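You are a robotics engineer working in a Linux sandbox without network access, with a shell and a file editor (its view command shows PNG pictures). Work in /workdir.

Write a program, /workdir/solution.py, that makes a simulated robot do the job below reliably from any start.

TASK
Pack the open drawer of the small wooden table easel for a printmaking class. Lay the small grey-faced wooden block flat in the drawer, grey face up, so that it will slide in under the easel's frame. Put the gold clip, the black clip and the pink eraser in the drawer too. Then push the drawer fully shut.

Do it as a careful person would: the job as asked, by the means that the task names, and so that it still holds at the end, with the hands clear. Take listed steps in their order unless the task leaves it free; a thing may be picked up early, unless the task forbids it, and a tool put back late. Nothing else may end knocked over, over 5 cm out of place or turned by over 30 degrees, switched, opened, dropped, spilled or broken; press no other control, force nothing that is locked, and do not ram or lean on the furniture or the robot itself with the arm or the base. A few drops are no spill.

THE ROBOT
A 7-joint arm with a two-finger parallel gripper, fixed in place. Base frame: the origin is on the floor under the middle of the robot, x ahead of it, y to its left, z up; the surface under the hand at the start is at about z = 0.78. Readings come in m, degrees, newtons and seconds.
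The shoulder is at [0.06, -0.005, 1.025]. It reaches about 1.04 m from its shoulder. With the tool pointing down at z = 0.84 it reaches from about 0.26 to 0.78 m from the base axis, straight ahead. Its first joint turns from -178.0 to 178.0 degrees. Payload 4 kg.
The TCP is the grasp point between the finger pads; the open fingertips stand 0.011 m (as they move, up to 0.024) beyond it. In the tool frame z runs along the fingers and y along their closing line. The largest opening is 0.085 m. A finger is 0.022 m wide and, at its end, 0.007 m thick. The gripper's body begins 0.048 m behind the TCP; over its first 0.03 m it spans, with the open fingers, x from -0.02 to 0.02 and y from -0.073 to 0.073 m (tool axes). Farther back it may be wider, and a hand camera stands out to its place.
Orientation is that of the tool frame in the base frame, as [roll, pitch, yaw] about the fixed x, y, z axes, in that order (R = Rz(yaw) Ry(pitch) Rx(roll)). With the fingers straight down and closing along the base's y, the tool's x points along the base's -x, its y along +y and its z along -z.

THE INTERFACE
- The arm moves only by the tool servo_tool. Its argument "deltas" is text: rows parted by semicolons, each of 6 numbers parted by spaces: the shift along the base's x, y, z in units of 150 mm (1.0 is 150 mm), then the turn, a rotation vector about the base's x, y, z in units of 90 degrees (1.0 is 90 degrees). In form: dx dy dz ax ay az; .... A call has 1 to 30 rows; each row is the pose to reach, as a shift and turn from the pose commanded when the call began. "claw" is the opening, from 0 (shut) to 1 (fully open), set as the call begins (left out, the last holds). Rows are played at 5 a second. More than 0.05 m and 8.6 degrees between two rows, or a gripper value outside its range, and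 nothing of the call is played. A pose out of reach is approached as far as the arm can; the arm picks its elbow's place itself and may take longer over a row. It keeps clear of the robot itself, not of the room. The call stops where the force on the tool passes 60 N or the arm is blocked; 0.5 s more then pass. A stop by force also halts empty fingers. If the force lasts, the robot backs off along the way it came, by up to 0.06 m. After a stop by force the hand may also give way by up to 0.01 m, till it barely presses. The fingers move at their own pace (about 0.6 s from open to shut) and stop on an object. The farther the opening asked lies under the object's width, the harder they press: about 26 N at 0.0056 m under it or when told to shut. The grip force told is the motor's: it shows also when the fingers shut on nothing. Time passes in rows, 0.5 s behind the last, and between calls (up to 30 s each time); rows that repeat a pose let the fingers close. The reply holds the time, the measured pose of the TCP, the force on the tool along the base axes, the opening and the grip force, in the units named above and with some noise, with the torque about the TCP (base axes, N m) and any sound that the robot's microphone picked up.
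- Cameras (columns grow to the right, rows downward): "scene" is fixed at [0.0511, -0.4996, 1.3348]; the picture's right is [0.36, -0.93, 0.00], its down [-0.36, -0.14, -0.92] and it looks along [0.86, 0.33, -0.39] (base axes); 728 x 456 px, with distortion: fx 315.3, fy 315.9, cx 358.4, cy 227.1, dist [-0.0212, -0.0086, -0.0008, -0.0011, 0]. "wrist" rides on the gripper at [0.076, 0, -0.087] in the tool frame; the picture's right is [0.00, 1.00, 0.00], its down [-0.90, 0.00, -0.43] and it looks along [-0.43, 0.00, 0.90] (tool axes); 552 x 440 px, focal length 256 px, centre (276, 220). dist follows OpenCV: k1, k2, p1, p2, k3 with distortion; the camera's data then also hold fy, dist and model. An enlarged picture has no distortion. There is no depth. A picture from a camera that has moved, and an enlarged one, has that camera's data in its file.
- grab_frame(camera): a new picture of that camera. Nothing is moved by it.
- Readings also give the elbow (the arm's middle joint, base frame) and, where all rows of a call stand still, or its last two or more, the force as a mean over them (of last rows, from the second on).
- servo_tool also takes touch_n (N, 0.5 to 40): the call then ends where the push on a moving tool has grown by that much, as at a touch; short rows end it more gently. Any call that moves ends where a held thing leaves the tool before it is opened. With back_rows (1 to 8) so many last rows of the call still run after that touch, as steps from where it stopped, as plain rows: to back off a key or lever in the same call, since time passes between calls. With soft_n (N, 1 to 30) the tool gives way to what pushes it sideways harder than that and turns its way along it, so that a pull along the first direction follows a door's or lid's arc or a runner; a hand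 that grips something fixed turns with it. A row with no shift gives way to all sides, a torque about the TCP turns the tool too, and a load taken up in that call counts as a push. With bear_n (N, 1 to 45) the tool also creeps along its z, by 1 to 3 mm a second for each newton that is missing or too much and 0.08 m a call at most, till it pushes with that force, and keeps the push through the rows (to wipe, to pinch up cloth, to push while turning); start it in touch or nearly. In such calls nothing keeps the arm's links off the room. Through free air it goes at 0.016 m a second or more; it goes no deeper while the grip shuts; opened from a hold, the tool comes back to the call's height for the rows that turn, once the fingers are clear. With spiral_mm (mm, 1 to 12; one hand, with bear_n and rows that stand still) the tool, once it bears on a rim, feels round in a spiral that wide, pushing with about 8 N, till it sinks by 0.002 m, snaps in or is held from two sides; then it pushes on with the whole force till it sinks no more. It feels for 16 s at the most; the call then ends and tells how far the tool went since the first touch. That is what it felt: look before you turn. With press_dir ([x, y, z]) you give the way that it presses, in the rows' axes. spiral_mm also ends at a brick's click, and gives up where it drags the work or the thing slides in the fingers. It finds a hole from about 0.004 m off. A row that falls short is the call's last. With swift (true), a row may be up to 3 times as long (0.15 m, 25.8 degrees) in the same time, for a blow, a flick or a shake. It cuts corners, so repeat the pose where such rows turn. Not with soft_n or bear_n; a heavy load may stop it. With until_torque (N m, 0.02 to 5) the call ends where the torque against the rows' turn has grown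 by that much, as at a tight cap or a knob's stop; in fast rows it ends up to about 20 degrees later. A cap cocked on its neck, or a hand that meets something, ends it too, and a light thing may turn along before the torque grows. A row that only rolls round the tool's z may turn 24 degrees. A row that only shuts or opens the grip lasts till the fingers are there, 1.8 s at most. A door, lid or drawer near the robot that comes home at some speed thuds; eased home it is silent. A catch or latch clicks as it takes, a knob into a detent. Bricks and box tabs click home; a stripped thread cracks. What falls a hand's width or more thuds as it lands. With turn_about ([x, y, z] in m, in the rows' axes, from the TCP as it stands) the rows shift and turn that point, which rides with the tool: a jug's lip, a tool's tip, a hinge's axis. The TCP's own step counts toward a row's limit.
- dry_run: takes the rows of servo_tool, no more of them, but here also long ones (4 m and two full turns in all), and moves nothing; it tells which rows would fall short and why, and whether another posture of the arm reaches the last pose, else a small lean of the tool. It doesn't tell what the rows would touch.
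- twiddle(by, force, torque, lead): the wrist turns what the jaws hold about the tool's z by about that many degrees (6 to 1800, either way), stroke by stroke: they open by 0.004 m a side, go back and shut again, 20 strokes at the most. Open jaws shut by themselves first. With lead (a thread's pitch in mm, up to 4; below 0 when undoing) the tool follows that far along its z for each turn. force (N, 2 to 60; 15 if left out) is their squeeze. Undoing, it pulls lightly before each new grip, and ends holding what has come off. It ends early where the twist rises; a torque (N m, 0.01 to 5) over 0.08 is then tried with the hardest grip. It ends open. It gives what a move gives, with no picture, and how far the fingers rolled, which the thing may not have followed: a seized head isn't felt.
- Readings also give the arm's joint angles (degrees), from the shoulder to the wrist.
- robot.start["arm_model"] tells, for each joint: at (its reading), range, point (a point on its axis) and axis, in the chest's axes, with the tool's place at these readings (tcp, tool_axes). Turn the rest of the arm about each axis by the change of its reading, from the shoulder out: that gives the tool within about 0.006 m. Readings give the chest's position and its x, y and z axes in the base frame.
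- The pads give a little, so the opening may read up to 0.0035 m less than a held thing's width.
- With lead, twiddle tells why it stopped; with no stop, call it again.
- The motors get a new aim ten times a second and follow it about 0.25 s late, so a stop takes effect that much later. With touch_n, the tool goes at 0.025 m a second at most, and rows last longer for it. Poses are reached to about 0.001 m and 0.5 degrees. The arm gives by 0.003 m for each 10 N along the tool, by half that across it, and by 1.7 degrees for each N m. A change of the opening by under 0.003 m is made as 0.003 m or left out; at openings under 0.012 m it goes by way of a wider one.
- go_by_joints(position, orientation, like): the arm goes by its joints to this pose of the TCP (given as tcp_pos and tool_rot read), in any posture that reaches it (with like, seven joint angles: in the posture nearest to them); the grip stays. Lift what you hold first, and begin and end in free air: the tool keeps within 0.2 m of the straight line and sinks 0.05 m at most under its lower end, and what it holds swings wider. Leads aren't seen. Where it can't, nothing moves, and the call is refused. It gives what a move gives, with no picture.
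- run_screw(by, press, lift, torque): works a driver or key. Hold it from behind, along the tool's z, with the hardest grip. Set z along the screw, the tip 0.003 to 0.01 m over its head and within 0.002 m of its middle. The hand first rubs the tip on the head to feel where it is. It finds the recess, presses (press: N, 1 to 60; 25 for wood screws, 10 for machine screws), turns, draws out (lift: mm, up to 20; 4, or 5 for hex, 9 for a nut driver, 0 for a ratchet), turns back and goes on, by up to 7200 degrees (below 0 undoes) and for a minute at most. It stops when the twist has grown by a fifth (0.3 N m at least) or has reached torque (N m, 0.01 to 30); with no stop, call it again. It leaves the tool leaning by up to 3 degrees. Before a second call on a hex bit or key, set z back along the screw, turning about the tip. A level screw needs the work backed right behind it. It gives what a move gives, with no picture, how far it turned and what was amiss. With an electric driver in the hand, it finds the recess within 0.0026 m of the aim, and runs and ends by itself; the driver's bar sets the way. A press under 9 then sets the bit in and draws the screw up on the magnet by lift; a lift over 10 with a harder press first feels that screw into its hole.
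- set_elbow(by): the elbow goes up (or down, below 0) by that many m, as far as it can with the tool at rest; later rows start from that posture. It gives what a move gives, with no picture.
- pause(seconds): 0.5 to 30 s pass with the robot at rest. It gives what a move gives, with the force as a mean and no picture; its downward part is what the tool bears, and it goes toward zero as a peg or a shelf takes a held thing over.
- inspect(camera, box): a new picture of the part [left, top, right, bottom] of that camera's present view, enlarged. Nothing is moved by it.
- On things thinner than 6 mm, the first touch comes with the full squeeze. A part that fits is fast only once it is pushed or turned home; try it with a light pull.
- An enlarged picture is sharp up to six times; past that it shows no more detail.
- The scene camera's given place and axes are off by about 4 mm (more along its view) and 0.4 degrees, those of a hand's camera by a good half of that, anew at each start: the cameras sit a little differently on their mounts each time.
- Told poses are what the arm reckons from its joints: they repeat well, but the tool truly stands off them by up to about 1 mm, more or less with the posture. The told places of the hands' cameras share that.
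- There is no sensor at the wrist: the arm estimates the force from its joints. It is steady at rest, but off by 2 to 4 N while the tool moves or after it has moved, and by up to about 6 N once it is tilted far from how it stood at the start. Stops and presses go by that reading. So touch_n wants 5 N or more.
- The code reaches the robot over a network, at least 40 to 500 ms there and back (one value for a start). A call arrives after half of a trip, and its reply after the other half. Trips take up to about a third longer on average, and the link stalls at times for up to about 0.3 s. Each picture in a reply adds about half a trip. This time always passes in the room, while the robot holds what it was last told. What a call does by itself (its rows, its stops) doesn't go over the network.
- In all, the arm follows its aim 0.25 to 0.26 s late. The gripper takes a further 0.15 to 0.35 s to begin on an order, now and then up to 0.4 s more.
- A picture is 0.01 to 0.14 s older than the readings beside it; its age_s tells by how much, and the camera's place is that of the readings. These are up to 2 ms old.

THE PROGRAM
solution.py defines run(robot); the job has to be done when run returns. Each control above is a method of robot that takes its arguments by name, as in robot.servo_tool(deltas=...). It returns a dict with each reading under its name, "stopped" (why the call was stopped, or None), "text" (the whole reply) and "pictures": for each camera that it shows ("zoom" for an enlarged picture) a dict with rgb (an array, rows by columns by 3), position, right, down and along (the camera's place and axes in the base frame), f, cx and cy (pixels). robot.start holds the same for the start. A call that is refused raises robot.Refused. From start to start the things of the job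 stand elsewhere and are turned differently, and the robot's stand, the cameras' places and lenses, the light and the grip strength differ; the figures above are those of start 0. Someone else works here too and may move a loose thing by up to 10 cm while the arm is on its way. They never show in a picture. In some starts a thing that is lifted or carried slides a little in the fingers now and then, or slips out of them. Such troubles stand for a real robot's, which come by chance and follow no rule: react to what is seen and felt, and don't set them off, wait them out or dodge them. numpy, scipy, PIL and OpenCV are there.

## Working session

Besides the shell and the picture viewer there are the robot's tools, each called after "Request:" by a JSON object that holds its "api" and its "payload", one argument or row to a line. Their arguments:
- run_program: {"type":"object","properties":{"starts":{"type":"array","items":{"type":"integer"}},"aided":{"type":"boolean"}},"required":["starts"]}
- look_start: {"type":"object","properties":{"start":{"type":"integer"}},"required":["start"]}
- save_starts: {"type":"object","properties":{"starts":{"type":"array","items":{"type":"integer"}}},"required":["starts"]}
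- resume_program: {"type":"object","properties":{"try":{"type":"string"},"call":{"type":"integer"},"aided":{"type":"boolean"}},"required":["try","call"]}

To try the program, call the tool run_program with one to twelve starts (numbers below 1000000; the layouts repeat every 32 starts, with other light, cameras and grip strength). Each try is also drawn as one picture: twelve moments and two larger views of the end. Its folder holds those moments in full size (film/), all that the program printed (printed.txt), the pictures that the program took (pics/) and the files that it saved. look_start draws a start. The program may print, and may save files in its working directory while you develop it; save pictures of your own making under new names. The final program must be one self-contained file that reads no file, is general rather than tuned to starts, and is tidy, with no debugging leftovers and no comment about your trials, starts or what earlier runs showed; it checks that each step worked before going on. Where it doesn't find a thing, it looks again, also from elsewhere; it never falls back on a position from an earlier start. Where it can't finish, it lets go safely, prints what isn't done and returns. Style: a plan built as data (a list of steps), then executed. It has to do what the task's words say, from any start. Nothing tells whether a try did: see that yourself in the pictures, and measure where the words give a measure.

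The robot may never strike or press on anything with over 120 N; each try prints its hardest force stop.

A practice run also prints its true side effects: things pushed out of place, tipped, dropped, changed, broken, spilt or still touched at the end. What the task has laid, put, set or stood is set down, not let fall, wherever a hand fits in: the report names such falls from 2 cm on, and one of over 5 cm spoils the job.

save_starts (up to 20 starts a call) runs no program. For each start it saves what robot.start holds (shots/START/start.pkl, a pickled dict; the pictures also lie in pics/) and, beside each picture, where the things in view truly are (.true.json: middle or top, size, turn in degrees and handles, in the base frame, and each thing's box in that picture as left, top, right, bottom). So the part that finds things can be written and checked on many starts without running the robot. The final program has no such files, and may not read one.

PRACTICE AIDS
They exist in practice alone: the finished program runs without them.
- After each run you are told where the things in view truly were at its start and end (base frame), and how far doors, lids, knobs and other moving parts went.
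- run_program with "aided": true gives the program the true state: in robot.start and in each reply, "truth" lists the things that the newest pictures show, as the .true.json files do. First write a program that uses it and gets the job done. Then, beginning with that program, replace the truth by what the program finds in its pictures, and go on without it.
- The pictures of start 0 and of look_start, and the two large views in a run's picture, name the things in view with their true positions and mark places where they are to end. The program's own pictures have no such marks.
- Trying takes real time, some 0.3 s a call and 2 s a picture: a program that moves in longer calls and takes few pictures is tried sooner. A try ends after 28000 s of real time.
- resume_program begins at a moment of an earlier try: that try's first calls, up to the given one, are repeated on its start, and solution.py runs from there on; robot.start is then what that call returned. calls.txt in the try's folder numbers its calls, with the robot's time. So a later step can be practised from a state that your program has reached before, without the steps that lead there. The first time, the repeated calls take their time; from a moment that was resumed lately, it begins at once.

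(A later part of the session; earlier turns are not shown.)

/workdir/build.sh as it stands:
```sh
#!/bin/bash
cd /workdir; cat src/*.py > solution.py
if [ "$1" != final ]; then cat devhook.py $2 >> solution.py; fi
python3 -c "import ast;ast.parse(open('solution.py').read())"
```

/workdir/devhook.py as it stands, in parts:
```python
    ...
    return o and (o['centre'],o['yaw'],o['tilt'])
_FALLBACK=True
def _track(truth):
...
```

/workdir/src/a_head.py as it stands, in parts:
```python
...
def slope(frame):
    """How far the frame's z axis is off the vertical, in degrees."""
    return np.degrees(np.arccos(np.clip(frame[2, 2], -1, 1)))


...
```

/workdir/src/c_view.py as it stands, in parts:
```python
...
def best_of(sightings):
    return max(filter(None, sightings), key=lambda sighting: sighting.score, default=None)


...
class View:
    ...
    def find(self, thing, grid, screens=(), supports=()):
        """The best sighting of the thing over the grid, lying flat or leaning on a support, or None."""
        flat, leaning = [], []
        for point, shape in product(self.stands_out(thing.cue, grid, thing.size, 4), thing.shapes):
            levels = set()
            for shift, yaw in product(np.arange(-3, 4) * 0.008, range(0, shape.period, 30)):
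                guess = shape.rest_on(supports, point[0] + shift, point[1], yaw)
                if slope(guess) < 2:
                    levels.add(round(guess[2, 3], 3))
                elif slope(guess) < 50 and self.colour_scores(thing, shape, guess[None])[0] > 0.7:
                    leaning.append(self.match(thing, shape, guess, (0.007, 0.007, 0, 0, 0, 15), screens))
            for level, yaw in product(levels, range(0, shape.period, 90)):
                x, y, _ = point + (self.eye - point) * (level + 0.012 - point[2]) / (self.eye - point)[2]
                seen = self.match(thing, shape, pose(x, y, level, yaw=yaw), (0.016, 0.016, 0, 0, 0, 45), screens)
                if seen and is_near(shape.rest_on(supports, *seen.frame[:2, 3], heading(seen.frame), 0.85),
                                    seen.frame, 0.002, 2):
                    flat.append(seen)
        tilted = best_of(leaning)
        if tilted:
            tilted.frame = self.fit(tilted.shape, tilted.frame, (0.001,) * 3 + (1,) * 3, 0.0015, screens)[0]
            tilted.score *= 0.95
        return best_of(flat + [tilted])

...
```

```bash
cd /workdir && python3 - <<'E'
s=open('src/c_view.py').read()
s=s.replace("            tilted.score *= 0.95\n        return best_of(flat + [tilted])","""        # An unusual way of lying has to fit clearly better than the usual one.
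        for seen in flat + leaning:
            if seen and (seen.shape is not thing.shapes[0] or slope(seen.frame) > 2):
                seen.score *= 0.85
        return best_of(flat + [tilted])""")
open('src/c_view.py','w').write(s)
E
sed -i 's/_FALLBACK=True/_FALLBACK=False/' devhook.py; ./build.sh
```

```text
(no output)
```

Request:
{"api": "run_program", "payload": {
  "starts": [14,6,8,7],
  "aided": true
}}

```text
start 14: the program ran to its end; ended at 301 s after 130 calls; force stops 0; side effects: none; picture: runs/011_start14/film.png
truly, at the start (base frame, m): lino block middle [0.43, 0.082, 0.789], turned 118.0 degrees; table easel drawer compartment top [0.855, 0.035, 0.791], turned -90.0 degrees; drawing board clip middle [0.351, 0.719, 0.785], turned 7.0 degrees; drawing board clip middle [0.363, 0.431, 0.785], turned 94.0 degrees; eraser middle [0.577, -0.436, 0.786], turned -140.0 degrees; table easel drawer middle [0.859, 0.035, 0.802], slid to 0.11 (shut 0.0, open 0.12); desk second upper drawer middle [0.485, -0.269, 0.717], slid to 0.0 (shut 0.0, open 0.336)
truly, at the end (base frame, m): lino block middle [0.971, 0.034, 0.8], turned -1.0 degrees; table easel drawer compartment top [0.965, 0.035, 0.791], turned -90.0 degrees; drawing board clip middle [0.928, 0.107, 0.796], turned -90.0 degrees; drawing board clip middle [0.956, -0.037, 0.796], turned 90.0 degrees; eraser middle [0.904, 0.034, 0.797], turned -90.0 degrees; table easel drawer middle [0.969, 0.035, 0.802], slid to 0.0 (shut 0.0, open 0.12); round brush middle [0.832, 0.261, 0.861], turned 145.0 degrees; board clip jaw middle [0.922, 0.107, 0.801], turned to -0.0 degrees (shut 0.0, open 28.0); table easel middle [0.964, 0.035, 0.99], turned -90.0 degrees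; round brush middle [0.833, 0.281, 0.859], turned 168.0 degrees; canvas panel middle [0.949, 0.047, 1.041], turned -90.0 degrees; sketchbook middle [0.759, -0.238, 0.818], turned -101.0 degrees; round brush middle [0.873, 0.257, 0.854], turned 162.0 degrees; art book middle [0.754, -0.236, 0.803], turned -103.0 degrees; round brush middle [0.843, 0.289, 0.855], turned 159.0 degrees; brush cup middle [0.855, 0.27, 0.826], turned 180.0 degrees
truly, parts that move: table easel drawer slides from 0 (shut) to 120 (open) mm: 110 at the start, -0 to 110 on the way, 0 at the end; desk second upper drawer slides from 0 (shut) to 336 (open) mm: 0 at the start, 0 to 0 on the way, 0 at the end; board clip jaw turns from 0 (shut) to 28 (open) degrees: -0 at the start, -0 to -0 on the way, -0 at the end; desk first upper drawer slides from 0 (shut) to 336 (open) mm: 0 at the start, 0 to 0 on the way, 0 at the end; board clip jaw turns from 0 (shut) to 28 (open) degrees: -0 at the start, -0 to -0 on the way, -0 at the end; board clip jaw turns from 0 (shut) to 28 (open) degrees: -0 at the start, -0 to -0 on the way, -0 at the end; desk second lower drawer slides from 0 (shut) to 336 (open) mm: 0 at the start, 0 to 0 on the way, 0 at the end; desk first lower drawer slides from 0 (shut) to 336 (open) mm: 0 at the start, 0 to 0 on the way, 0 at the end
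The black clip lies elsewhere than expected; trying again
The eraser lies elsewhere than expected; trying again
Done: push the drawer shut

start 6: the program ran to its end; ended at 37 s after 11 calls; force stops 0; side effects: none; picture: runs/011_start6/film.png
truly, at the start (base frame, m): lino block middle [0.301, 0.109, 0.789], turned -108.0 degrees; table easel drawer compartment top [0.805, -0.015, 0.791], turned -90.0 degrees; drawing board clip middle [0.405, 0.161, 0.785], turned 14.0 degrees; eraser middle [0.494, -0.277, 0.786], turned 34.0 degrees; table easel drawer middle [0.809, -0.015, 0.802], slid to 0.11 (shut 0.0, open 0.12); board clip jaw middle [0.406, 0.155, 0.791], turned to -0.0 degrees (shut 0.0, open 28.0)
truly, at the end (base frame, m): lino block middle [0.301, 0.109, 0.789], turned -108.0 degrees; table easel drawer compartment top [0.805, -0.015, 0.791], turned -90.0 degrees; drawing board clip middle [0.405, 0.161, 0.785], turned 14.0 degrees; eraser middle [0.494, -0.277, 0.786], turned 34.0 degrees; table easel drawer middle [0.809, -0.015, 0.802], slid to 0.11 (shut 0.0, open 0.12); board clip jaw middle [0.406, 0.155, 0.791], turned to -0.0 degrees (shut 0.0, open 28.0); sketchbook middle [0.709, -0.288, 0.818], turned -101.0 degrees; art book middle [0.704, -0.286, 0.803], turned -103.0 degrees; round brush middle [0.793, 0.202, 0.852], turned -169.0 degrees; round brush middle [0.8, 0.195, 0.855], turned -179.0 degrees; sketchbook middle [0.707, -0.286, 0.786], turned -101.0 degrees; desk second upper drawer middle [0.435, -0.318, 0.717], slid to 0.0 (shut 0.0, open 0.336); brush cup middle [0.805, 0.22, 0.826], turned 180.0 degrees; canvas panel middle [0.899, -0.003, 1.041], turned -90.0 degrees; table easel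 middle [0.914, -0.015, 0.99], turned -90.0 degrees; round brush middle [0.828, 0.221, 0.858], turned 133.0 degrees
truly, parts that move: table easel drawer slides from 0 (shut) to 120 (open) mm: 110 at the start, 110 to 110 on the way, 110 at the end; board clip jaw turns from 0 (shut) to 28 (open) degrees: -0 at the start, -0 to -0 on the way, -0 at the end; desk first upper drawer slides from 0 (shut) to 336 (open) mm: 0 at the start, 0 to 0 on the way, 0 at the end; board clip jaw turns from 0 (shut) to 28 (open) degrees: -0 at the start, -0 to -0 on the way, -0 at the end; board clip jaw turns from 0 (shut) to 28 (open) degrees: -0 at the start, -0 to -0 on the way, -0 at the end; desk first lower drawer slides from 0 (shut) to 336 (open) mm: 0 at the start, 0 to 0 on the way, 0 at the end; desk second upper drawer slides from 0 (shut) to 336 (open) mm: 0 at the start, 0 to 0 on the way, 0 at the end
Stopped: the block cannot be reached. Not done: lay the block flat in the drawer; put the gold clip in the dra

start 8: the program ran to its end; ended at 256 s after 130 calls; force stops 0; side effects: none; picture: runs/011_start8/film.png
truly, at the start (base frame, m): lino block middle [0.639, 0.051, 0.789], turned 26.0 degrees; table easel drawer compartment top [0.805, -0.015, 0.791], turned -90.0 degrees; drawing board clip middle [0.311, 0.516, 0.785], turned 141.0 degrees; drawing board clip middle [0.326, 0.274, 0.785], turned -52.0 degrees; eraser middle [0.39, -0.289, 0.786], turned -140.0 degrees; table easel drawer middle [0.809, -0.015, 0.802], slid to 0.11 (shut 0.0, open 0.12); board clip jaw middle [0.321, 0.27, 0.791], turned to -0.0 degrees (shut 0.0, open 28.0); board clip jaw middle [0.315, 0.521, 0.791], turned to -0.0 degrees (shut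 0.0, open 28.0); desk first upper drawer middle [0.436, 0.39, 0.717], slid to 0.0 (shut 0.0, open 0.336); desk first lower drawer middle [0.436, 0.39, 0.652], slid to 0.0 (shut 0.0, open 0.336)
truly, at the end (base frame, m): lino block middle [0.922, -0.015, 0.8], turned 1.0 degrees; table easel drawer compartment top [0.915, -0.015, 0.791], turned -90.0 degrees; drawing board clip middle [0.908, 0.056, 0.796], turned 90.0 degrees; drawing board clip middle [0.879, -0.087, 0.796], turned -90.0 degrees; eraser middle [0.856, -0.016, 0.797], turned -90.0 degrees; table easel drawer middle [0.919, -0.015, 0.802], slid to 0.0 (shut 0.0, open 0.12); board clip jaw middle [0.873, -0.087, 0.801], turned to -0.0 degrees (shut 0.0, open 28.0); table easel middle [0.915, -0.015, 0.99], turned -90.0 degrees; round brush middle [0.783, 0.231, 0.859], turned 168.0 degrees; canvas panel middle [0.899, -0.003, 1.041], turned -90.0 degrees; sketchbook middle [0.709, -0.288, 0.818], turned -101.0 degrees; art book middle [0.704, -0.286, 0.803], turned -103.0 degrees; brush cup middle [0.805, 0.22, 0.826], turned 180.0 degrees; sketchbook middle [0.707, -0.285, 0.786], turned -101.0 degrees; round brush middle [0.806, 0.24, 0.851], turned 168.0 degrees; board clip jaw middle [0.914, 0.056, 0.801], turned to -0.0 degrees (shut 0.0, open 28.0)
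truly, parts that move: table easel drawer slides from 0 (shut) to 120 (open) mm: 110 at the start, -0 to 110 on the way, 0 at the end; board clip jaw turns from 0 (shut) to 28 (open) degrees: -0 at the start, -0 to -0 on the way, -0 at the end; board clip jaw turns from 0 (shut) to 28 (open) degrees: -0 at the start, -0 to -0 on the way, -0 at the end; desk first upper drawer slides from 0 (shut) to 336 (open) mm: 0 at the start, 0 to 0 on the way, 0 at the end; desk first lower drawer slides from 0 (shut) to 336 (open) mm: 0 at the start, 0 to 0 on the way, 0 at the end; board clip jaw turns from 0 (shut) to 28 (open) degrees: -0 at the start, -0 to -0 on the way, -0 at the end; desk second upper drawer slides from 0 (shut) to 336 (open) mm: 0 at the start, 0 to 0 on the way, 0 at the end; board clip jaw turns from 0 (shut) to 28 (open) degrees: -0 at the start, -0 to -0 on the way, -0 at the end
The block lies elsewhere than expected; trying again
The block lies elsewhere than expected; trying again
Done: push the drawer shut

start 7: the program ran to its end; ended at 480 s after 205 calls; force stops 0; side effects: none; picture: runs/011_start7/film.png
truly, at the start (base frame, m): lino block middle [0.41, 0.096, 0.789], turned -63.0 degrees; table easel drawer compartment top [0.805, -0.015, 0.791], turned -90.0 degrees; drawing board clip middle [0.416, 0.65, 0.785], turned 22.0 degrees; drawing board clip middle [0.655, 0.262, 0.785], turned -19.0 degrees; eraser middle [0.461, -0.47, 0.786], turned 121.0 degrees; table easel drawer middle [0.809, -0.015, 0.802], slid to 0.11 (shut 0.0, open 0.12); board clip jaw middle [0.653, 0.256, 0.791], turned to -0.0 degrees (shut 0.0, open 28.0); round brush middle [0.782, 0.211, 0.861], turned 145.0 degrees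; round brush middle [0.783, 0.231, 0.859], turned 168.0 degrees; desk first upper drawer middle [0.436, 0.39, 0.717], slid to 0.0 (shut 0.0, open 0.336); round brush middle [0.793, 0.202, 0.852], turned -169.0 degrees; round brush middle [0.793, 0.239, 0.855], turned 160.0 degrees; round brush middle [0.8, 0.195, 0.855], turned -179.0 degrees; round brush middle [0.807, 0.24, 0.851], turned 169.0 degrees
truly, at the end (base frame, m): lino block middle [0.928, -0.017, 0.8], turned 1.0 degrees; table easel drawer compartment top [0.915, -0.015, 0.791], turned -90.0 degrees; drawing board clip middle [0.877, 0.054, 0.796], turned -91.0 degrees; drawing board clip middle [0.917, -0.088, 0.8], turned -90.0 degrees; eraser middle [0.858, -0.016, 0.797], turned -90.0 degrees; table easel drawer middle [0.919, -0.015, 0.802], slid to 0.0 (shut 0.0, open 0.12); board clip jaw middle [0.871, 0.054, 0.801], turned to -0.0 degrees (shut 0.0, open 28.0); round brush middle [0.782, 0.211, 0.861], turned 145.0 degrees; round brush middle [0.792, 0.202, 0.852], turned -169.0 degrees; table easel middle [0.914, -0.015, 0.99], turned -90.0 degrees; round brush middle [0.783, 0.231, 0.859], turned 168.0 degrees; canvas panel middle [0.899, -0.003, 1.041], turned -90.0 degrees; sketchbook middle [0.709, -0.288, 0.818], turned -101.0 degrees; art book middle [0.704, -0.286, 0.803], turned -103.0 degrees; brush cup middle [0.805, 0.22, 0.826], turned 180.0 degrees; sketchbook middle [0.707, -0.286, 0.786], turned -101.0 degrees
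truly, parts that move: table easel drawer slides from 0 (shut) to 120 (open) mm: 110 at the start, -0 to 120 on the way, 0 at the end; board clip jaw turns from 0 (shut) to 28 (open) degrees: -0 at the start, -0 to -0 on the way, -0 at the end; desk first upper drawer slides from 0 (shut) to 336 (open) mm: 0 at the start, 0 to 0 on the way, 0 at the end; board clip jaw turns from 0 (shut) to 28 (open) degrees: -0 at the start, -0 to -0 on the way, -0 at the end; board clip jaw turns from 0 (shut) to 28 (open) degrees: -0 at the start, -0 to -0 on the way, -0 at the end; desk first lower drawer slides from 0 (shut) to 336 (open) mm: 0 at the start, 0 to 0 on the way, 0 at the end; desk second upper drawer slides from 0 (shut) to 336 (open) mm: 0 at the start, 0 to 0 on the way, 0 at the end; desk second lower drawer slides from 0 (shut) to 336 (open) mm: 0 at the start, 0 to 0 on the way, 0 at the end
The gold clip slipped out of the fingers; trying again
The black clip slipped out of the fingers; trying again
The black clip slipped out of the fingers; trying again
The black clip met something on its way down; trying again
The way out of the drawer was blocked
Done: push the drawer shut
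```

```bash
cd /workdir && wc -l src/*.py devhook.py && cat src/a_head.py src/b_models.py
```

```text
   68 src/a_head.py
  210 src/b_models.py
  206 src/c_view.py
  183 src/d_arm.py
  551 src/e_job.py
  123 devhook.py
 1341 total
"""Pack the table easel's drawer (block, gold clip, black clip, eraser) and push it shut.

Things are found with the hand camera: colour proposes places, and the edges of a small 3-D
model, fitted to the picture, give the pose. Poses are 4x4 matrices, lengths are in metres.
The drawer's frame has its origin on the table under the middle of the drawer's front,
x into the drawer, y to the left and z up.
"""
from dataclasses import dataclass
from itertools import product
from typing import Callable

import cv2
import numpy as np
from scipy.optimize import linprog
from scipy.spatial.transform import Rotation

TABLE_Z = 0.78


# ---------------------------------------------------------------- poses

def pose(x=0.0, y=0.0, z=0.0, roll=0.0, pitch=0.0, yaw=0.0):
    return poses(np.array([[x, y, z, roll, pitch, yaw]], float))[0]


def poses(rows):
    """Matrices for rows of x, y, z, roll, pitch, yaw (degrees)."""
    out = np.tile(np.eye(4), (len(rows), 1, 1))
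    out[:, :3, :3] = Rotation.from_euler("xyz", rows[:, 3:], degrees=True).as_matrix()
    out[:, :3, 3] = rows[:, :3]
    return out


def inverse(frame):
    return np.linalg.inv(frame)


def apply(frame, points):
    return np.asarray(points, float) @ frame[:3, :3].T + frame[:3, 3]


def heading(frame):
    return np.degrees(np.arctan2(frame[1, 0], frame[0, 0]))


def slope(frame):
    """How far the frame's z axis is off the vertical, in degrees."""
    return np.degrees(np.arccos(np.clip(frame[2, 2], -1, 1)))


def wrap(angle):
    return (angle + 180.0) % 360.0 - 180.0


def shifted(frame, x=0.0, y=0.0, z=0.0):
    return pose(x, y, z) @ frame


def difference(start, end):
    """The shift and the rotation vector (degrees) that lead from one pose to another."""
    turn = Rotation.from_matrix(end[:3, :3] @ start[:3, :3].T).as_rotvec(degrees=True)
    return end[:3, 3] - start[:3, 3], turn


def is_near(start, end, distance, angle):
    shift, turn = difference(start, end)
    return np.linalg.norm(shift) < distance and np.linalg.norm(turn) < angle


# ---------------------------------------------------------------- models

class Shape:
    """A rigid thing made of boxes, with points sampled along their edges."""

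    def __init__(self, boxes, spacing, period=180):
        self.boxes, self.period = boxes, period  # the period is the turn after which it looks the same
        points, tangents = [], []
        for frame, half in boxes:
            for axis, signs in product(range(3), product((-1, 1), repeat=2)):
                count = int(round(2 * half[axis] / spacing))
                edge = np.tile(np.insert(signs, axis, 0) * half, (count, 1))
                edge[:, axis] = ((np.arange(count) + 0.5) * 2 / max(count, 1) - 1) * half[axis]
                points.append(apply(frame, edge))
                tangents.append(np.tile(frame[:3, axis], (count, 1)))
        self.points, self.tangents = np.vstack(points), np.vstack(tangents)
        signs = np.array(list(product((-1, 1), repeat=3)))
        self.corners = np.array([apply(frame, signs * half) for frame, half in boxes])
        spread = np.array(list(product((-0.85, -0.3, 0.3, 0.85), (-0.85, 0, 0.85), (1,))))
        self.skin = np.vstack([apply(frame, spread * half) for frame, half in boxes])
        self.sole = self.points[np.abs(self.points[:, 2]) < 1e-6]

    def bounds(self, frame):
        """The lowest and the highest x, y, z of the shape at this pose."""
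        corners = apply(frame, self.corners.reshape(-1, 3))
        return corners.min(0), corners.max(0)

    def distance(self, points):
        """The signed distance of each point from the shape."""
        nearest = np.full(points.shape[:-1], np.inf)
        for frame, half in self.boxes:
            beyond = np.abs(apply(inverse(frame), points)) - half
            outside = np.linalg.norm(np.maximum(beyond, 0), axis=-1)
            nearest = np.minimum(nearest, outside + np.minimum(beyond.max(-1), 0))
        return nearest

    def tops(self, frame, points):
        """The height of the shape at this pose over each point, or of the table where it isn't."""
        heights = np.full(len(points), TABLE_Z)
        for (box_frame, half), corners in zip(self.boxes, self.corners):
            top = apply(frame, corners)[:, 2].max()
            local = apply(inverse(frame @ box_frame), np.c_[points[:, :2], np.full(len(points), top)])
            over = (np.abs(local[:, :2]) < half[:2]).all(1)
            heights[over] = np.maximum(heights[over], top)
        return heights

    def rest_on(self, supports, x, y, yaw, shrink=1.0):
        """The pose that the shape takes when let down here onto the table and the supports."""
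        sole = self.sole * shrink
        under = apply(pose(x, y, yaw=yaw), sole)
        heights = ground_under(under, supports)
        if np.ptp(heights) < 1e-4:
            return pose(x, y, heights.max(), yaw=yaw)
        # Of all planes that clear the supports, the thing lies on the one lowest under its middle.
        plane = linprog([0, 0, 1], -np.c_[sole[:, :2], np.ones(len(sole))], -heights, bounds=(None, None)).x
        pitch, roll = np.degrees(np.arctan(plane[:2]))
        return pose(x, y, plane[2], roll, -pitch, yaw)

    def hides(self, points, eye):
        """Which points lie behind or inside the boxes, as seen from the eye."""
        hidden = np.zeros(len(points), bool)
        for frame, half in self.boxes:
            start = apply(inverse(frame), points)
            way = apply(inverse(frame), eye) - start + 1e-9
            core = half - 0.0002
            near, far = np.sort([(-core - start) / way, (core - start) / way], axis=0)
            hidden |= np.maximum(near.max(1), 0) < np.minimum(far.min(1), 1)
        return hidden


def ground_under(points, supports):
    """The height of the table, or of the supports on it, at each point."""
    heights = np.full(len(points), TABLE_Z)
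    for shape, frame in supports:
        heights = np.maximum(heights, shape.tops(frame, points))
    return heights


def clearance(points, obstacles):
    """The least distance from the obstacles for each set of points (last axes: point, xyz)."""
    return np.min([shape.distance(apply(inverse(frame), points)).min(-1)
                   for shape, frame in obstacles], axis=0)


def box(xs, ys, zs, frame=np.eye(4)):
    spans = np.array([xs, ys, zs], float)
    return frame @ pose(*spans.mean(1)), np.abs(spans[:, 1] - spans[:, 0]) / 2


def both_sides(xs, ys, zs):
    return [box(xs, ys, zs), box(xs, (-ys[0], -ys[1]), zs)]


def tip_reach(opening):
    """How far the fingertips stand beyond the TCP; the fingers swing forward as they shut."""
    return np.sqrt(0.0575 ** 2 - (opening / 2 - 0.0057) ** 2) - 0.033


def hand_mask(opening):
    """The parts of the hand that the hand camera sees, a little oversize, in the tool frame."""
    gap, tip = opening / 2, tip_reach(opening)
    return Shape(both_sides((-0.013, 0.013), (gap - 0.002, gap + 0.013), (tip - 0.045, tip + 0.001))
                 + both_sides((-0.021, 0.021), (gap - 0.005, gap + 0.04), (-0.06, tip - 0.036))
                 + both_sides((-0.021, 0.021), (gap * 0.65 - 0.005, 0.08), (-0.07, -0.043))
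                 + [box((-0.03, 0.03), (-0.05, 0.05), (-0.075, -0.062))], 1.0)


def hand_body(opening):
    """The fingers, the palm and what stands out from the wrist, in the tool frame."""
    gap, tip = opening / 2, tip_reach(opening)
    return Shape(both_sides((-0.011, 0.011), (gap, gap + 0.0075), (tip - 0.018, tip))
                 + both_sides((-0.011, 0.011), (gap, gap + 0.014), (tip - 0.036, tip - 0.018))
                 + both_sides((-0.018, 0.018), (gap, gap + 0.021), (tip - 0.046, tip - 0.038))
                 + both_sides((-0.013, 0.013), (gap, gap + 0.031), (tip - 0.06, tip - 0.047))
                 + [box((-0.02, 0.02), (-0.07, 0.07), (-0.09, -0.055)),
                    box((-0.057, -0.035), (-0.02, 0.02), (-0.112, -0.076)),
                    box((0.06, 0.098), (-0.014, 0.014), (-0.11, -0.08)),
                    box((-0.045, 0.075), (-0.045, 0.045), (-0.2, -0.135))], 0.008)


PADS = Shape(both_sides((-0.011, 0.011), (0.0427, 0.0492), (-0.0258, 0.0085)), 0.0015)

# Loose things have their origin under their middle. A clip's jaws point along its x.
BLOCK = Shape([box((-0.05, 0.05), (-0.0375, 0.0375), (0, 0.019)),
               box((-0.0435, 0.0435), (-0.0315, 0.0315), (0.01, 0.019))], 0.004)
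ERASER = Shape([box((-0.025, 0.025), (-0.011, 0.011), (0, 0.0125))], 0.002)
ERASER_ON_EDGE = Shape([box((-0.025, 0.025), (-0.00625, 0.00625), (0, 0.022))], 0.002)
UPPER_PLATE = pose(x=0.026, z=0.0022, pitch=21.0)
CLIP = Shape([box((0.003, 0.026), (-0.026, 0.026), (0, 0.0014)),
              box((-0.026, 0.003), (-0.0118, 0.0118), (0, 0.0014)),
              box((-0.023, 0), (-0.026, 0.026), (-0.0007, 0.0007), UPPER_PLATE),
              box((-0.052, -0.023), (-0.0118, 0.0118), (-0.0007, 0.0007), UPPER_PLATE)], 0.0025, 360)

# The drawer's front is a low lip between two tall cheeks.
FRONT_THICK, NOTCH_HALF, INNER_HALF, INNER_BACK = 0.008, 0.075, 0.1165, 0.169
FLOOR_H, LIP_H, WALL_H, CHEEK_H, ROOF_H = 0.011, 0.0235, 0.052, 0.056, 0.063
FRONT_BOXES = (both_sides((0, FRONT_THICK), (NOTCH_HALF, 0.125), (0.007, CHEEK_H))
               + [box((0, FRONT_THICK), (-NOTCH_HALF, NOTCH_HALF), (0.007, LIP_H))])
DRAWER_FRONT = Shape(FRONT_BOXES, 0.005)
DRAWER = Shape(FRONT_BOXES
               + both_sides((FRONT_THICK, 0.11), (INNER_HALF, 0.1245), (FLOOR_H, WALL_H)), 0.007)
DRAWER_FLOOR = Shape([box((FRONT_THICK, INNER_BACK), (-INNER_HALF, INNER_HALF), (0, FLOOR_H))], 1.0)
# The easel's parts have their origin where the drawer's origin is when the drawer is shut.
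CASE = Shape([box((0.0097, 0.2), (-0.18, 0.18), (ROOF_H, 0.068))]
             + both_sides((0.0097, 0.2), (0.126, 0.18), (0, ROOF_H)), 0.007)
# The canvas ledge over the drawer, and the crowded back of the table on both sides of the easel.
KEEP_OUT = Shape([box((-0.012, 0.1), (-0.19, 0.19), (0.128, 0.3))]
                 + both_sides((-0.1, 0.2), (0.165, 0.8), (0.05, 0.3)), 1.0)


@dataclass(frozen=True, eq=False)
class Grip:
    """A way to hold a thing, with the place in the drawer that suits it."""
    frame: np.ndarray  # middle of the fingertips in the thing's frame; the jaws close along y
    width: float
    opening: float
    spot: tuple  # x, y of the fingertips in the drawer's frame
    cost: float = 0.0


@dataclass(frozen=True, eq=False)
class Thing:
    """A loose thing. Colours are (lightness, yellowness, redness) relative to the table top."""
    name: str
    shapes: tuple  # one for each way it can lie
    size: float
    cue: Callable  # the brighter in this mix of the colours, the more like the thing
    colour_fits: Callable
    grips: tuple
    must_lie_flat: bool = False


def is_wood(light, yellow, red):
    glare = light + 0.35 * (yellow + red) > -0.05
    return (glare | (light > -1.5) & (yellow + red > -0.13)) & (np.abs(yellow - red) < 0.2) | (light > 0.2)


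def clip_grips(side):
    return tuple(Grip(pose(x=-0.014, z=0.009, yaw=yaw), 0.0236, opening, (0.066, side * 0.071), cost)
                 for yaw in (0, 180) for opening, cost in ((0.055, 0), (0.036, 1.5)))


# The block goes deep into the middle, a clip on each side of it, the eraser across in front of it.
WOOD_BLOCK = Thing(
    "block", (BLOCK,), 0.1,
    lambda light, yellow, red: np.clip(-light, 0, 0.7) - 2 * np.clip(yellow + red, -0.2, 0.3),
    lambda light, yellow, red: (light > -1.3) & (light + yellow < -0.1) & (yellow + red < 0.08),
    tuple(Grip(pose(yaw=yaw) @ pose(x=x, z=0.007), 0.075, 0.085, (0.096 + x, 0.0), cost)
          for yaw in (0, 180) for x, cost in ((-0.018, 0), (-0.032, 3))),
    must_lie_flat=True)
GOLD_CLIP = Thing(
    "gold clip", (CLIP,), 0.052,
    lambda light, yellow, red: np.clip(yellow - red, -0.2, 0.5),
    lambda light, yellow, red: yellow - red > np.where(light > -0.2, 0.1, 0.18),
    clip_grips(1))
BLACK_CLIP = Thing(
    "black clip", (CLIP,), 0.052,
    lambda light, yellow, red: np.clip(-light, 0, 2) - np.clip(yellow, 0, 1),
    lambda light, yellow, red: (light < -0.8) & (yellow < 0.15) | (light < 0) & (yellow + red < -0.35),
    clip_grips(-1))
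PINK_ERASER = Thing(
    "eraser", (ERASER, ERASER_ON_EDGE), 0.04,
    lambda light, yellow, red: np.clip(red - yellow, -0.1, 0.5) * (light > -0.9),
    lambda light, yellow, red: (light > -0.9) & (yellow < 0) & (red - yellow > 0.26),
    tuple(Grip(pose(z=0.007, yaw=yaw), 0.05, opening, (0.028, 0.0), cost)
          for yaw in (90, -90) for opening, cost in ((0.075, 0), (0.061, 1.5)))
    + tuple(Grip(pose(z=0.007, yaw=yaw), 0.022, 0.045, (0.035, 0.0), 4.0) for yaw in (0, 180)))
THINGS = (WOOD_BLOCK, GOLD_CLIP, BLACK_CLIP, PINK_ERASER)
```

```bash
cd /workdir && cat src/c_view.py src/d_arm.py
```

```text
# ---------------------------------------------------------------- seeing

@dataclass
class Sighting:
    shape: Shape
    frame: np.ndarray
    score: float


def best_of(sightings):
    return max(filter(None, sightings), key=lambda sighting: sighting.score, default=None)


def ground_grid(xs, ys, z, step):
    grid = np.meshgrid(np.arange(*xs, step), np.arange(*ys, step), [z], indexing="ij")
    return np.concatenate(grid, axis=2)


class View:
    """One picture of the hand camera, with the tool's pose and opening at that time."""

    def __init__(self, picture, tool, opening, mount_error=np.zeros(3)):
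        self.rgb = np.ascontiguousarray(picture["rgb"][..., :3])
        self.tool = tool
        self.eye = np.array(picture["position"]) + tool[:3, :3] @ mount_error
        self.axes = np.array([picture["right"], picture["down"], picture["along"]])
        self.focal = picture["f"]
        self.centre = np.array([picture["cx"], picture["cy"]]) - 0.5
        self.lab = cv2.cvtColor(self.rgb.astype(np.float32) / 255, cv2.COLOR_RGB2Lab)
        self.clear = np.ones(self.rgb.shape[:2], np.float32)
        if opening is not None:
            self.clear[self.outline(hand_mask(opening), tool)] = 0
        self.tensors, self.likeness = {}, {}
        red, green, blue = np.moveaxis(np.log(self.rgb.astype(np.float32) + 8), 2, 0)
        self.colours = np.dstack([(red + green + blue) / 3, green - blue, red - green])
        table = self.project(ground_grid((0.3, 0.75), (-0.6, 0.8), TABLE_Z, 0.01))
        in_sight = self.sample(self.clear, table) > 0.99
        if in_sight.any():
            self.colours -= np.median(self.sample(self.colours, table)[in_sight], axis=0)

    def project(self, points):
        local = (points - self.eye) @ self.axes.T
        return self.centre + self.focal * local[..., :2] / np.maximum(local[..., 2:], 0.005)

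    def outline(self, shape, frame):
        """The pixels that the shape covers at this pose."""
        mask = np.zeros(self.rgb.shape[:2], np.uint8)
        for corners in shape.corners:
            pixels = np.round(self.project(apply(frame, corners))).astype(np.int32)
            cv2.fillConvexPoly(mask, cv2.convexHull(pixels), 1)
        return mask > 0

    @staticmethod
    def sample(image, pixels):
        pixels = pixels.astype(np.float32)
        return cv2.remap(image, pixels[..., 0], pixels[..., 1], cv2.INTER_LINEAR)

    def tensor(self, blur):
        """Products of the colour gradients (xx, xy, yy), scaled to the height of a step."""
        blur = float(np.clip(2 ** round(np.log2(blur)), 1, 8))
        if blur not in self.tensors:
            smooth = cv2.GaussianBlur(self.lab * np.float32([1, 1.5, 1.5]), (0, 0), blur)
            gy, gx = (np.gradient(smooth, axis=axis) * 2.5 * blur for axis in (0, 1))
            products = np.dstack([(gx * gx).sum(2), (gx * gy).sum(2), (gy * gy).sum(2)])
            self.tensors[blur] = (products * self.clear[..., None]).astype(np.float32)
        return self.tensors[blur]

    def edges_in_sight(self, shape, frame, screens=()):
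        """The shape's edge points and tangents that nothing hides, and their share in view."""
        eye = apply(inverse(frame), self.eye)
        facing = ~shape.hides(shape.points, eye)
        world = apply(frame, shape.points)
        seen = facing & (self.sample(self.clear, self.project(world)[None])[0] > 0.99)
        for screen, at in screens:
            seen &= ~screen.hides(apply(inverse(at), world), apply(inverse(at), self.eye))
        return shape.points[seen], shape.tangents[seen], seen.sum() / max(facing.sum(), 1)

    def edge_scores(self, points, tangents, frames, blur):
        """For each pose, how well picture edges run along the model's edges (0 to 1)."""
        turns = frames[:, :3, :3].transpose(0, 2, 1)
        world = points @ turns + frames[:, None, :3, 3]
        pixels = self.project(world)
        along = self.project(world + 0.001 * tangents @ turns) - pixels
        tx, ty = np.moveaxis(along, 2, 0) / (np.linalg.norm(along, axis=2) + 1e-9)
        xx, xy, yy = np.moveaxis(self.sample(self.tensor(blur), pixels), 2, 0)
        across = np.maximum(xx * ty * ty - 2 * xy * tx * ty + yy * tx * tx, 0)
        step = np.maximum(np.sqrt(across) - 2 * np.sqrt(np.maximum(xx + yy - across, 0)), 0)
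        return (step / (step + 10)).mean(1)

    def colour_scores(self, thing, shape, frames):
        """For each pose, how much of the shape's top has the thing's colour (0.3 to 1.3)."""
        if thing not in self.likeness:
            fits = thing.colour_fits(*np.moveaxis(self.colours, 2, 0))
            self.likeness[thing] = cv2.GaussianBlur(np.where(self.clear, fits, 0.5).astype(np.float32), (0, 0), 2)
        skin = shape.skin @ frames[:, :3, :3].transpose(0, 2, 1) + frames[:, None, :3, 3]
        return 0.3 + self.sample(self.likeness[thing], self.project(skin)).mean(1)

    def fit(self, shape, frame, spans, step=0.002, screens=(), thing=None, about=np.eye(4)):
        """Search round a pose, coarse to fine, for the best match of edges and the thing's colour.

        spans gives the search range for x, y, z, roll, pitch and yaw in the frame `about`,
        which rides with the shape. Returns the pose, the score of its edges and the share in view.
        """
        spans = np.array(spans, float)
        radius = np.sqrt(shape.points.var(0).sum())
        unit = np.repeat([1, np.degrees(1 / radius)], 3)
        pixels_per_m = self.focal / np.linalg.norm(apply(frame, shape.points.mean(0)) - self.eye)
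        counts = np.ceil(spans / (step * unit))
        while True:
            points, tangents, share = self.edges_in_sight(shape, frame, screens)
            if len(points) < 12:
                return frame, 0.0, 0.0
            grid = product(*(np.arange(-n, n + 1) for n in counts))
            frames = frame @ about @ poses(np.array(list(grid)) * step * unit) @ inverse(about)
            scores = self.edge_scores(points, tangents, frames, 0.6 * step * pixels_per_m)
            coarse = thing is not None and step > 0.0015
            best = np.argmax(scores * self.colour_scores(thing, shape, frames) ** 2 if coarse else scores)
            frame = frames[best]
            if step < 0.0003:
                return frame, float(scores[best]), share
            step /= 2
            counts = (spans > 0) * (2 if (spans > 0).sum() < 5 else 1)

    def stands_out(self, cue, grid, size, count):
        """The points of a grid round which a patch of about this size stands out most in the cue."""
        pixels = self.project(grid)
        seen = self.sample(self.clear, pixels) > 0.99
        if not seen.any():
            return []
        values = self.sample(cue(*np.moveaxis(self.colours, 2, 0)).astype(np.float32), pixels)
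        values[~seen] = np.median(values[seen])
        cells = size / np.linalg.norm(grid[1, 0] - grid[0, 0])
        window = np.ones((int(1.3 * cells) | 1,) * 2, np.uint8)
        smooth = cv2.GaussianBlur(values, (0, 0), 1)
        patches = cv2.GaussianBlur(cv2.morphologyEx(smooth, cv2.MORPH_TOPHAT, window), (0, 0), cells / 4)
        crests = patches == cv2.dilate(patches, np.ones((int(cells / 2) | 1,) * 2, np.uint8))
        peaks = crests & seen & (patches > 0.25 * patches.max())
        return grid[peaks][np.argsort(-patches[peaks])[:count]]

    def colour_shares(self, thing, shape, frame, screens):
        """How much of the shape has the thing's colour, and how much round it is bare wood."""
        inside = self.outline(shape, frame)
        away = cv2.distanceTransform((~inside).astype(np.uint8), cv2.DIST_L2, 3)
        away *= np.linalg.norm(frame[:3, 3] - self.eye) / self.focal
        around = (away > 0.003) & (away < 0.012)
        for screen, at in screens:
            if screen not in (DRAWER, CASE):
                around &= ~self.outline(screen, at)
        tests = ((thing.colour_fits, inside), (is_wood, around))
        passed = [test(*self.colours[region & (self.clear > 0)].T) for test, region in tests]
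        return [np.count_nonzero(pixels) / max(len(pixels), 1) for pixels in passed]

    def match(self, thing, shape, frame, spans, screens):
        """The thing as seen near this pose, or None if edges or colours speak against it."""
        frame, edges, in_view = self.fit(shape, frame, spans, 0.004, screens, thing)
        if edges < 0.22 or in_view < 0.6:
            return None
        inside, around = self.colour_shares(thing, shape, frame, screens)
        if inside < 0.5 or around < 0.5:
            return None
        return Sighting(shape, frame, edges * inside * around)

    def find(self, thing, grid, screens=(), supports=()):
        """The best sighting of the thing over the grid, lying flat or leaning on a support, or None."""
        flat, leaning = [], []
        for point, shape in product(self.stands_out(thing.cue, grid, thing.size, 4), thing.shapes):
            levels = set()
            for shift, yaw in product(np.arange(-3, 4) * 0.008, range(0, shape.period, 30)):
                guess = shape.rest_on(supports, point[0] + shift, point[1], yaw)
                if slope(guess) < 2:
                    levels.add(round(guess[2, 3], 3))
                elif slope(guess) < 50 and self.colour_scores(thing, shape, guess[None])[0] > 0.7:
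                    leaning.append(self.match(thing, shape, guess, (0.007, 0.007, 0, 0, 0, 15), screens))
            for level, yaw in product(levels, range(0, shape.period, 90)):
                x, y, _ = point + (self.eye - point) * (level + 0.012 - point[2]) / (self.eye - point)[2]
                seen = self.match(thing, shape, pose(x, y, level, yaw=yaw), (0.016, 0.016, 0, 0, 0, 45), screens)
                if seen and is_near(shape.rest_on(supports, *seen.frame[:2, 3], heading(seen.frame), 0.85),
                                    seen.frame, 0.002, 2):
                    flat.append(seen)
        tilted = best_of(leaning)
        if tilted:
            tilted.frame = self.fit(tilted.shape, tilted.frame, (0.001,) * 3 + (1,) * 3, 0.0015, screens)[0]
        # An unusual way of lying has to fit clearly better than the usual one.
        for seen in flat + leaning:
            if seen and (seen.shape is not thing.shapes[0] or slope(seen.frame) > 2):
                seen.score *= 0.85
        return best_of(flat + [tilted])

    def match_drawer(self, frame, spans, step):
        """The drawer as seen near this pose, or None if edges or colours speak against it."""
        frame, edges, in_view = self.fit(DRAWER, frame, spans, step)
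        floor = apply(frame, ground_grid((0.04, 0.1), (-0.1, 0.1), FLOOR_H, 0.005))
        light, yellow, red = np.moveaxis(self.sample(self.colours, self.project(floor)), 2, 0)
        reddish = np.mean(is_wood(light, yellow, red) & (red > 0.08))
        if edges > 0.3 and in_view > 0.6 and reddish > 0.15:
            return Sighting(DRAWER, frame, edges * (1 + reddish))
        return None

    def find_drawer(self):
        """The best sighting of the drawer, which stands out as a patch of redder wood, or None."""
        grid = ground_grid((0.55, 1.05), (-0.5, 0.5), TABLE_Z + FLOOR_H, 0.008)
        points = self.stands_out(lambda light, yellow, red: np.clip(red, 0, 0.3), grid, 0.2, 4)
        return best_of(self.match_drawer(pose(x - 0.08, y, TABLE_Z), (0.09, 0.07, 0, 0, 0, 8), 0.006)
                       for x, y, _ in points)


# ---------------------------------------------------------------- moving

class Mishap(Exception):
    """Something went wrong that another try may put right."""


class Stuck(Exception):
    """The job cannot be finished."""


def pointing(lean, roll=0.0):
    """The tool pointing down, its tip leaning ahead along x and its camera behind it."""
    return pose(roll=roll) @ pose(pitch=-lean) @ pose(roll=180, yaw=180)


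class Arm:
    """Moves the arm and keeps it in a posture that has room in all joints.

    The wrist is flipped, which puts the last joint in the middle of its range at the drawer,
    and the elbow is swung out to the side away from the scene camera's mast.
    """

    def __init__(self, robot):
        self.robot = robot
        self.state = robot.start
        self.aim = self.tool
        self.side = -1 if robot.start["pictures"]["scene"]["position"][1] > 0 else 1
        model, chest = robot.start["arm_model"], np.array(robot.start["chest position"])
        self.zero, self.limits = np.array(model["at"]), np.array(model["range"])
        self.pivots = np.array(model["point"]) + chest
        self.axes = np.array(model["axis"]) / np.linalg.norm(model["axis"], axis=1, keepdims=True)
        self.zero_tool = pose(*(model["tcp"] + chest))
        self.zero_tool[:3, :3] = Rotation.from_matrix(np.transpose(model["tool_axes"])).as_matrix()

    @property
    def tool(self):
        return pose(*self.state["tcp_pos"], *self.state["tool_rot"])

    @property
    def opening(self):
        return self.state["gripper_width"]

    @property
    def joints(self):
        return np.array(self.state["joint angles"])

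    def azimuth(self, frame):
        x, y, _ = frame[:3, 3] - self.pivots[0]
        return np.degrees(np.arctan2(y, x))

    def forward(self, joints):
        """The tool's pose and the joints' pivots and axes at these joint angles."""
        turns = Rotation.from_rotvec(self.axes * (joints - self.zero)[:, None], degrees=True)
        link, pivots, axes = np.eye(4), [], []
        for pivot, axis, turn in zip(self.pivots, self.axes, turns.as_matrix()):
            pivots.append(apply(link, pivot))
            axes.append(link[:3, :3] @ axis)
            step = np.eye(4)
            step[:3, :3], step[:3, 3] = turn, pivot - turn @ pivot
            link = link @ step
        return link @ self.zero_tool, np.array(pivots), np.array(axes)

    def posture(self, goal):
        """Joint angles that reach the pose with room to spare, or None."""
        wrist = apply(goal @ inverse(self.zero_tool), self.pivots[5])
        if not 0.26 < np.linalg.norm(wrist - self.pivots[1]) < 0.729:
            return None
        azimuth = self.azimuth(pose(*wrist))
        twist = wrap(heading(goal) - 180 - azimuth)
        for swing in (55, 70, 42, 90, 30):
            joints = self.side * np.array([30.0, 0, swing, 0, 130, 0, 30])
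            joints += [azimuth, 45, 0, 80, 0, -60, twist]
            for _ in range(40):
                tool, pivots, axes = self.forward(joints)
                shift, turn = difference(tool, goal)
                error = np.r_[shift, 0.3 * np.radians(turn)]
                if np.linalg.norm(error) < 1e-4:
                    break
                jacobian = np.r_[np.cross(axes, tool[:3, 3] - pivots).T, 0.3 * axes.T]
                jacobian[:, 2] = 0
                damped = jacobian @ jacobian.T + 1e-4 * np.eye(6)
                change = np.degrees(jacobian.T @ np.linalg.solve(damped, error))
                joints = wrap(joints + change * min(1, 15 / np.abs(change).max()))
            room = np.minimum(joints - self.limits[:, 0], self.limits[:, 1] - joints)
            if (np.linalg.norm(error) < 1e-4 and (room > [8, 8, 8, 3, 12, 8, 12]).all()
                    and joints[5] < -15 and joints[4] * self.side > 0):
                return joints
        return None

    def note(self, reply, goal):
        """Take in a reply; tell whether the tool came to the goal without a stop."""
        self.state = reply
        self.aim = self.tool if reply["stopped"] else goal
        return not reply["stopped"] and is_near(self.tool, goal, 0.006, 3)

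    def play(self, frames, **options):
        for first in range(0, len(frames), 30):
            batch = frames[first:first + 30]
            moves = (difference(self.aim, frame) for frame in batch)
            rows = (" ".join(f"{n:.5f}" for n in np.r_[shift / 0.15, turn / 90]) for shift, turn in moves)
            if not self.note(self.robot.servo_tool(deltas=";".join(rows), **options), batch[-1]):
                return False
        return True

    def glide(self, *goals, step=0.02, touch=None):
        """Go straight from goal to goal, at most till a touch; tell whether the tool arrived."""
        frames, start = [], self.aim
        for goal in goals:
            shift, turn = difference(start, goal)
            count = int(max(np.linalg.norm(shift) / step, np.linalg.norm(turn) / 7.5)) + 1
            for share in np.arange(1, count + 1) / count:
                frame = shifted(start, *(shift * share))
                frame[:3, :3] = Rotation.from_rotvec(turn * share, degrees=True).as_matrix() @ start[:3, :3]
                frames.append(frame)
            start = goal
        return self.play(frames + frames[-1:], **({"touch_n": touch} if touch else {}))

    def set_jaws(self, opening):
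        self.play([self.aim] * 5, claw=float(np.clip(opening / 0.085, 0, 1)))

    def by_joints(self, goal, joints):
        angles = Rotation.from_matrix(goal[:3, :3]).as_euler("xyz", degrees=True)
        try:
            reply = self.robot.go_by_joints(position=goal[:3, 3].tolist(), orientation=angles.tolist(),
                                            like=joints.tolist())
        except self.robot.Refused:
            return False
        return self.note(reply, goal)

    def swing(self, goal):
        """Go through free air to the pose, into the preferred posture."""
        joints = self.posture(goal)
        if joints is None:
            raise Mishap("a pose is out of reach")
        if self.by_joints(goal, joints):
            return
        if self.joints[5] > 0:
            # With the wrist straight, it can be turned over while the tool stands still.
            for wrist_turn in (0, self.side * 130):
                straight = np.array([0, -10, self.side * 20, 130, wrist_turn, 0, -wrist_turn], float)
                self.by_joints(self.forward(straight)[0], straight)
        else:
            halfway = (self.joints + joints) / 2
            self.by_joints(shifted(self.forward(halfway)[0], z=0.03), halfway)
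        if not (self.by_joints(goal, joints) or self.glide(goal)):
            raise Mishap("the arm did not get to its pose")

    def settle_elbow(self):
        """With the tool at rest, swing the elbow back to where the preferred posture has it."""
        joints = self.posture(self.aim)
        if joints is not None:
            rise = self.forward(joints)[1][3, 2] - self.forward(self.joints)[1][3, 2]
            if abs(rise) > 0.02:
                self.note(self.robot.set_elbow(by=float(rise)), self.aim)


class Camera:
    """The hand camera. Its mount is checked against the finger pads, whose place is known."""

    def __init__(self, arm):
        self.arm = arm
        self.to_tool = inverse(self.frame_of(arm.robot.start["pictures"]["wrist"])) @ arm.tool
        self.mount_error = np.zeros(3)

    @staticmethod
    def frame_of(picture):
        frame = pose(*picture["position"])
        axes = np.transpose([picture["right"], picture["down"], picture["along"]])
        frame[:3, :3] = Rotation.from_matrix(axes).as_matrix()
        return frame

    def look(self, mask_hand=True):
        picture = self.arm.robot.grab_frame(camera="wrist")["pictures"]["wrist"]
        tool = self.frame_of(picture) @ self.to_tool
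        return View(picture, tool, self.arm.opening if mask_hand else None, self.mount_error)

    def calibrate(self):
        view = self.look(mask_hand=False)
        pads, score, _ = view.fit(PADS, view.tool, (0.006, 0.006, 0.008, 0, 0, 0))
        if score > 0.28:
            self.mount_error = self.mount_error - (inverse(view.tool) @ pads)[:3, 3]
```

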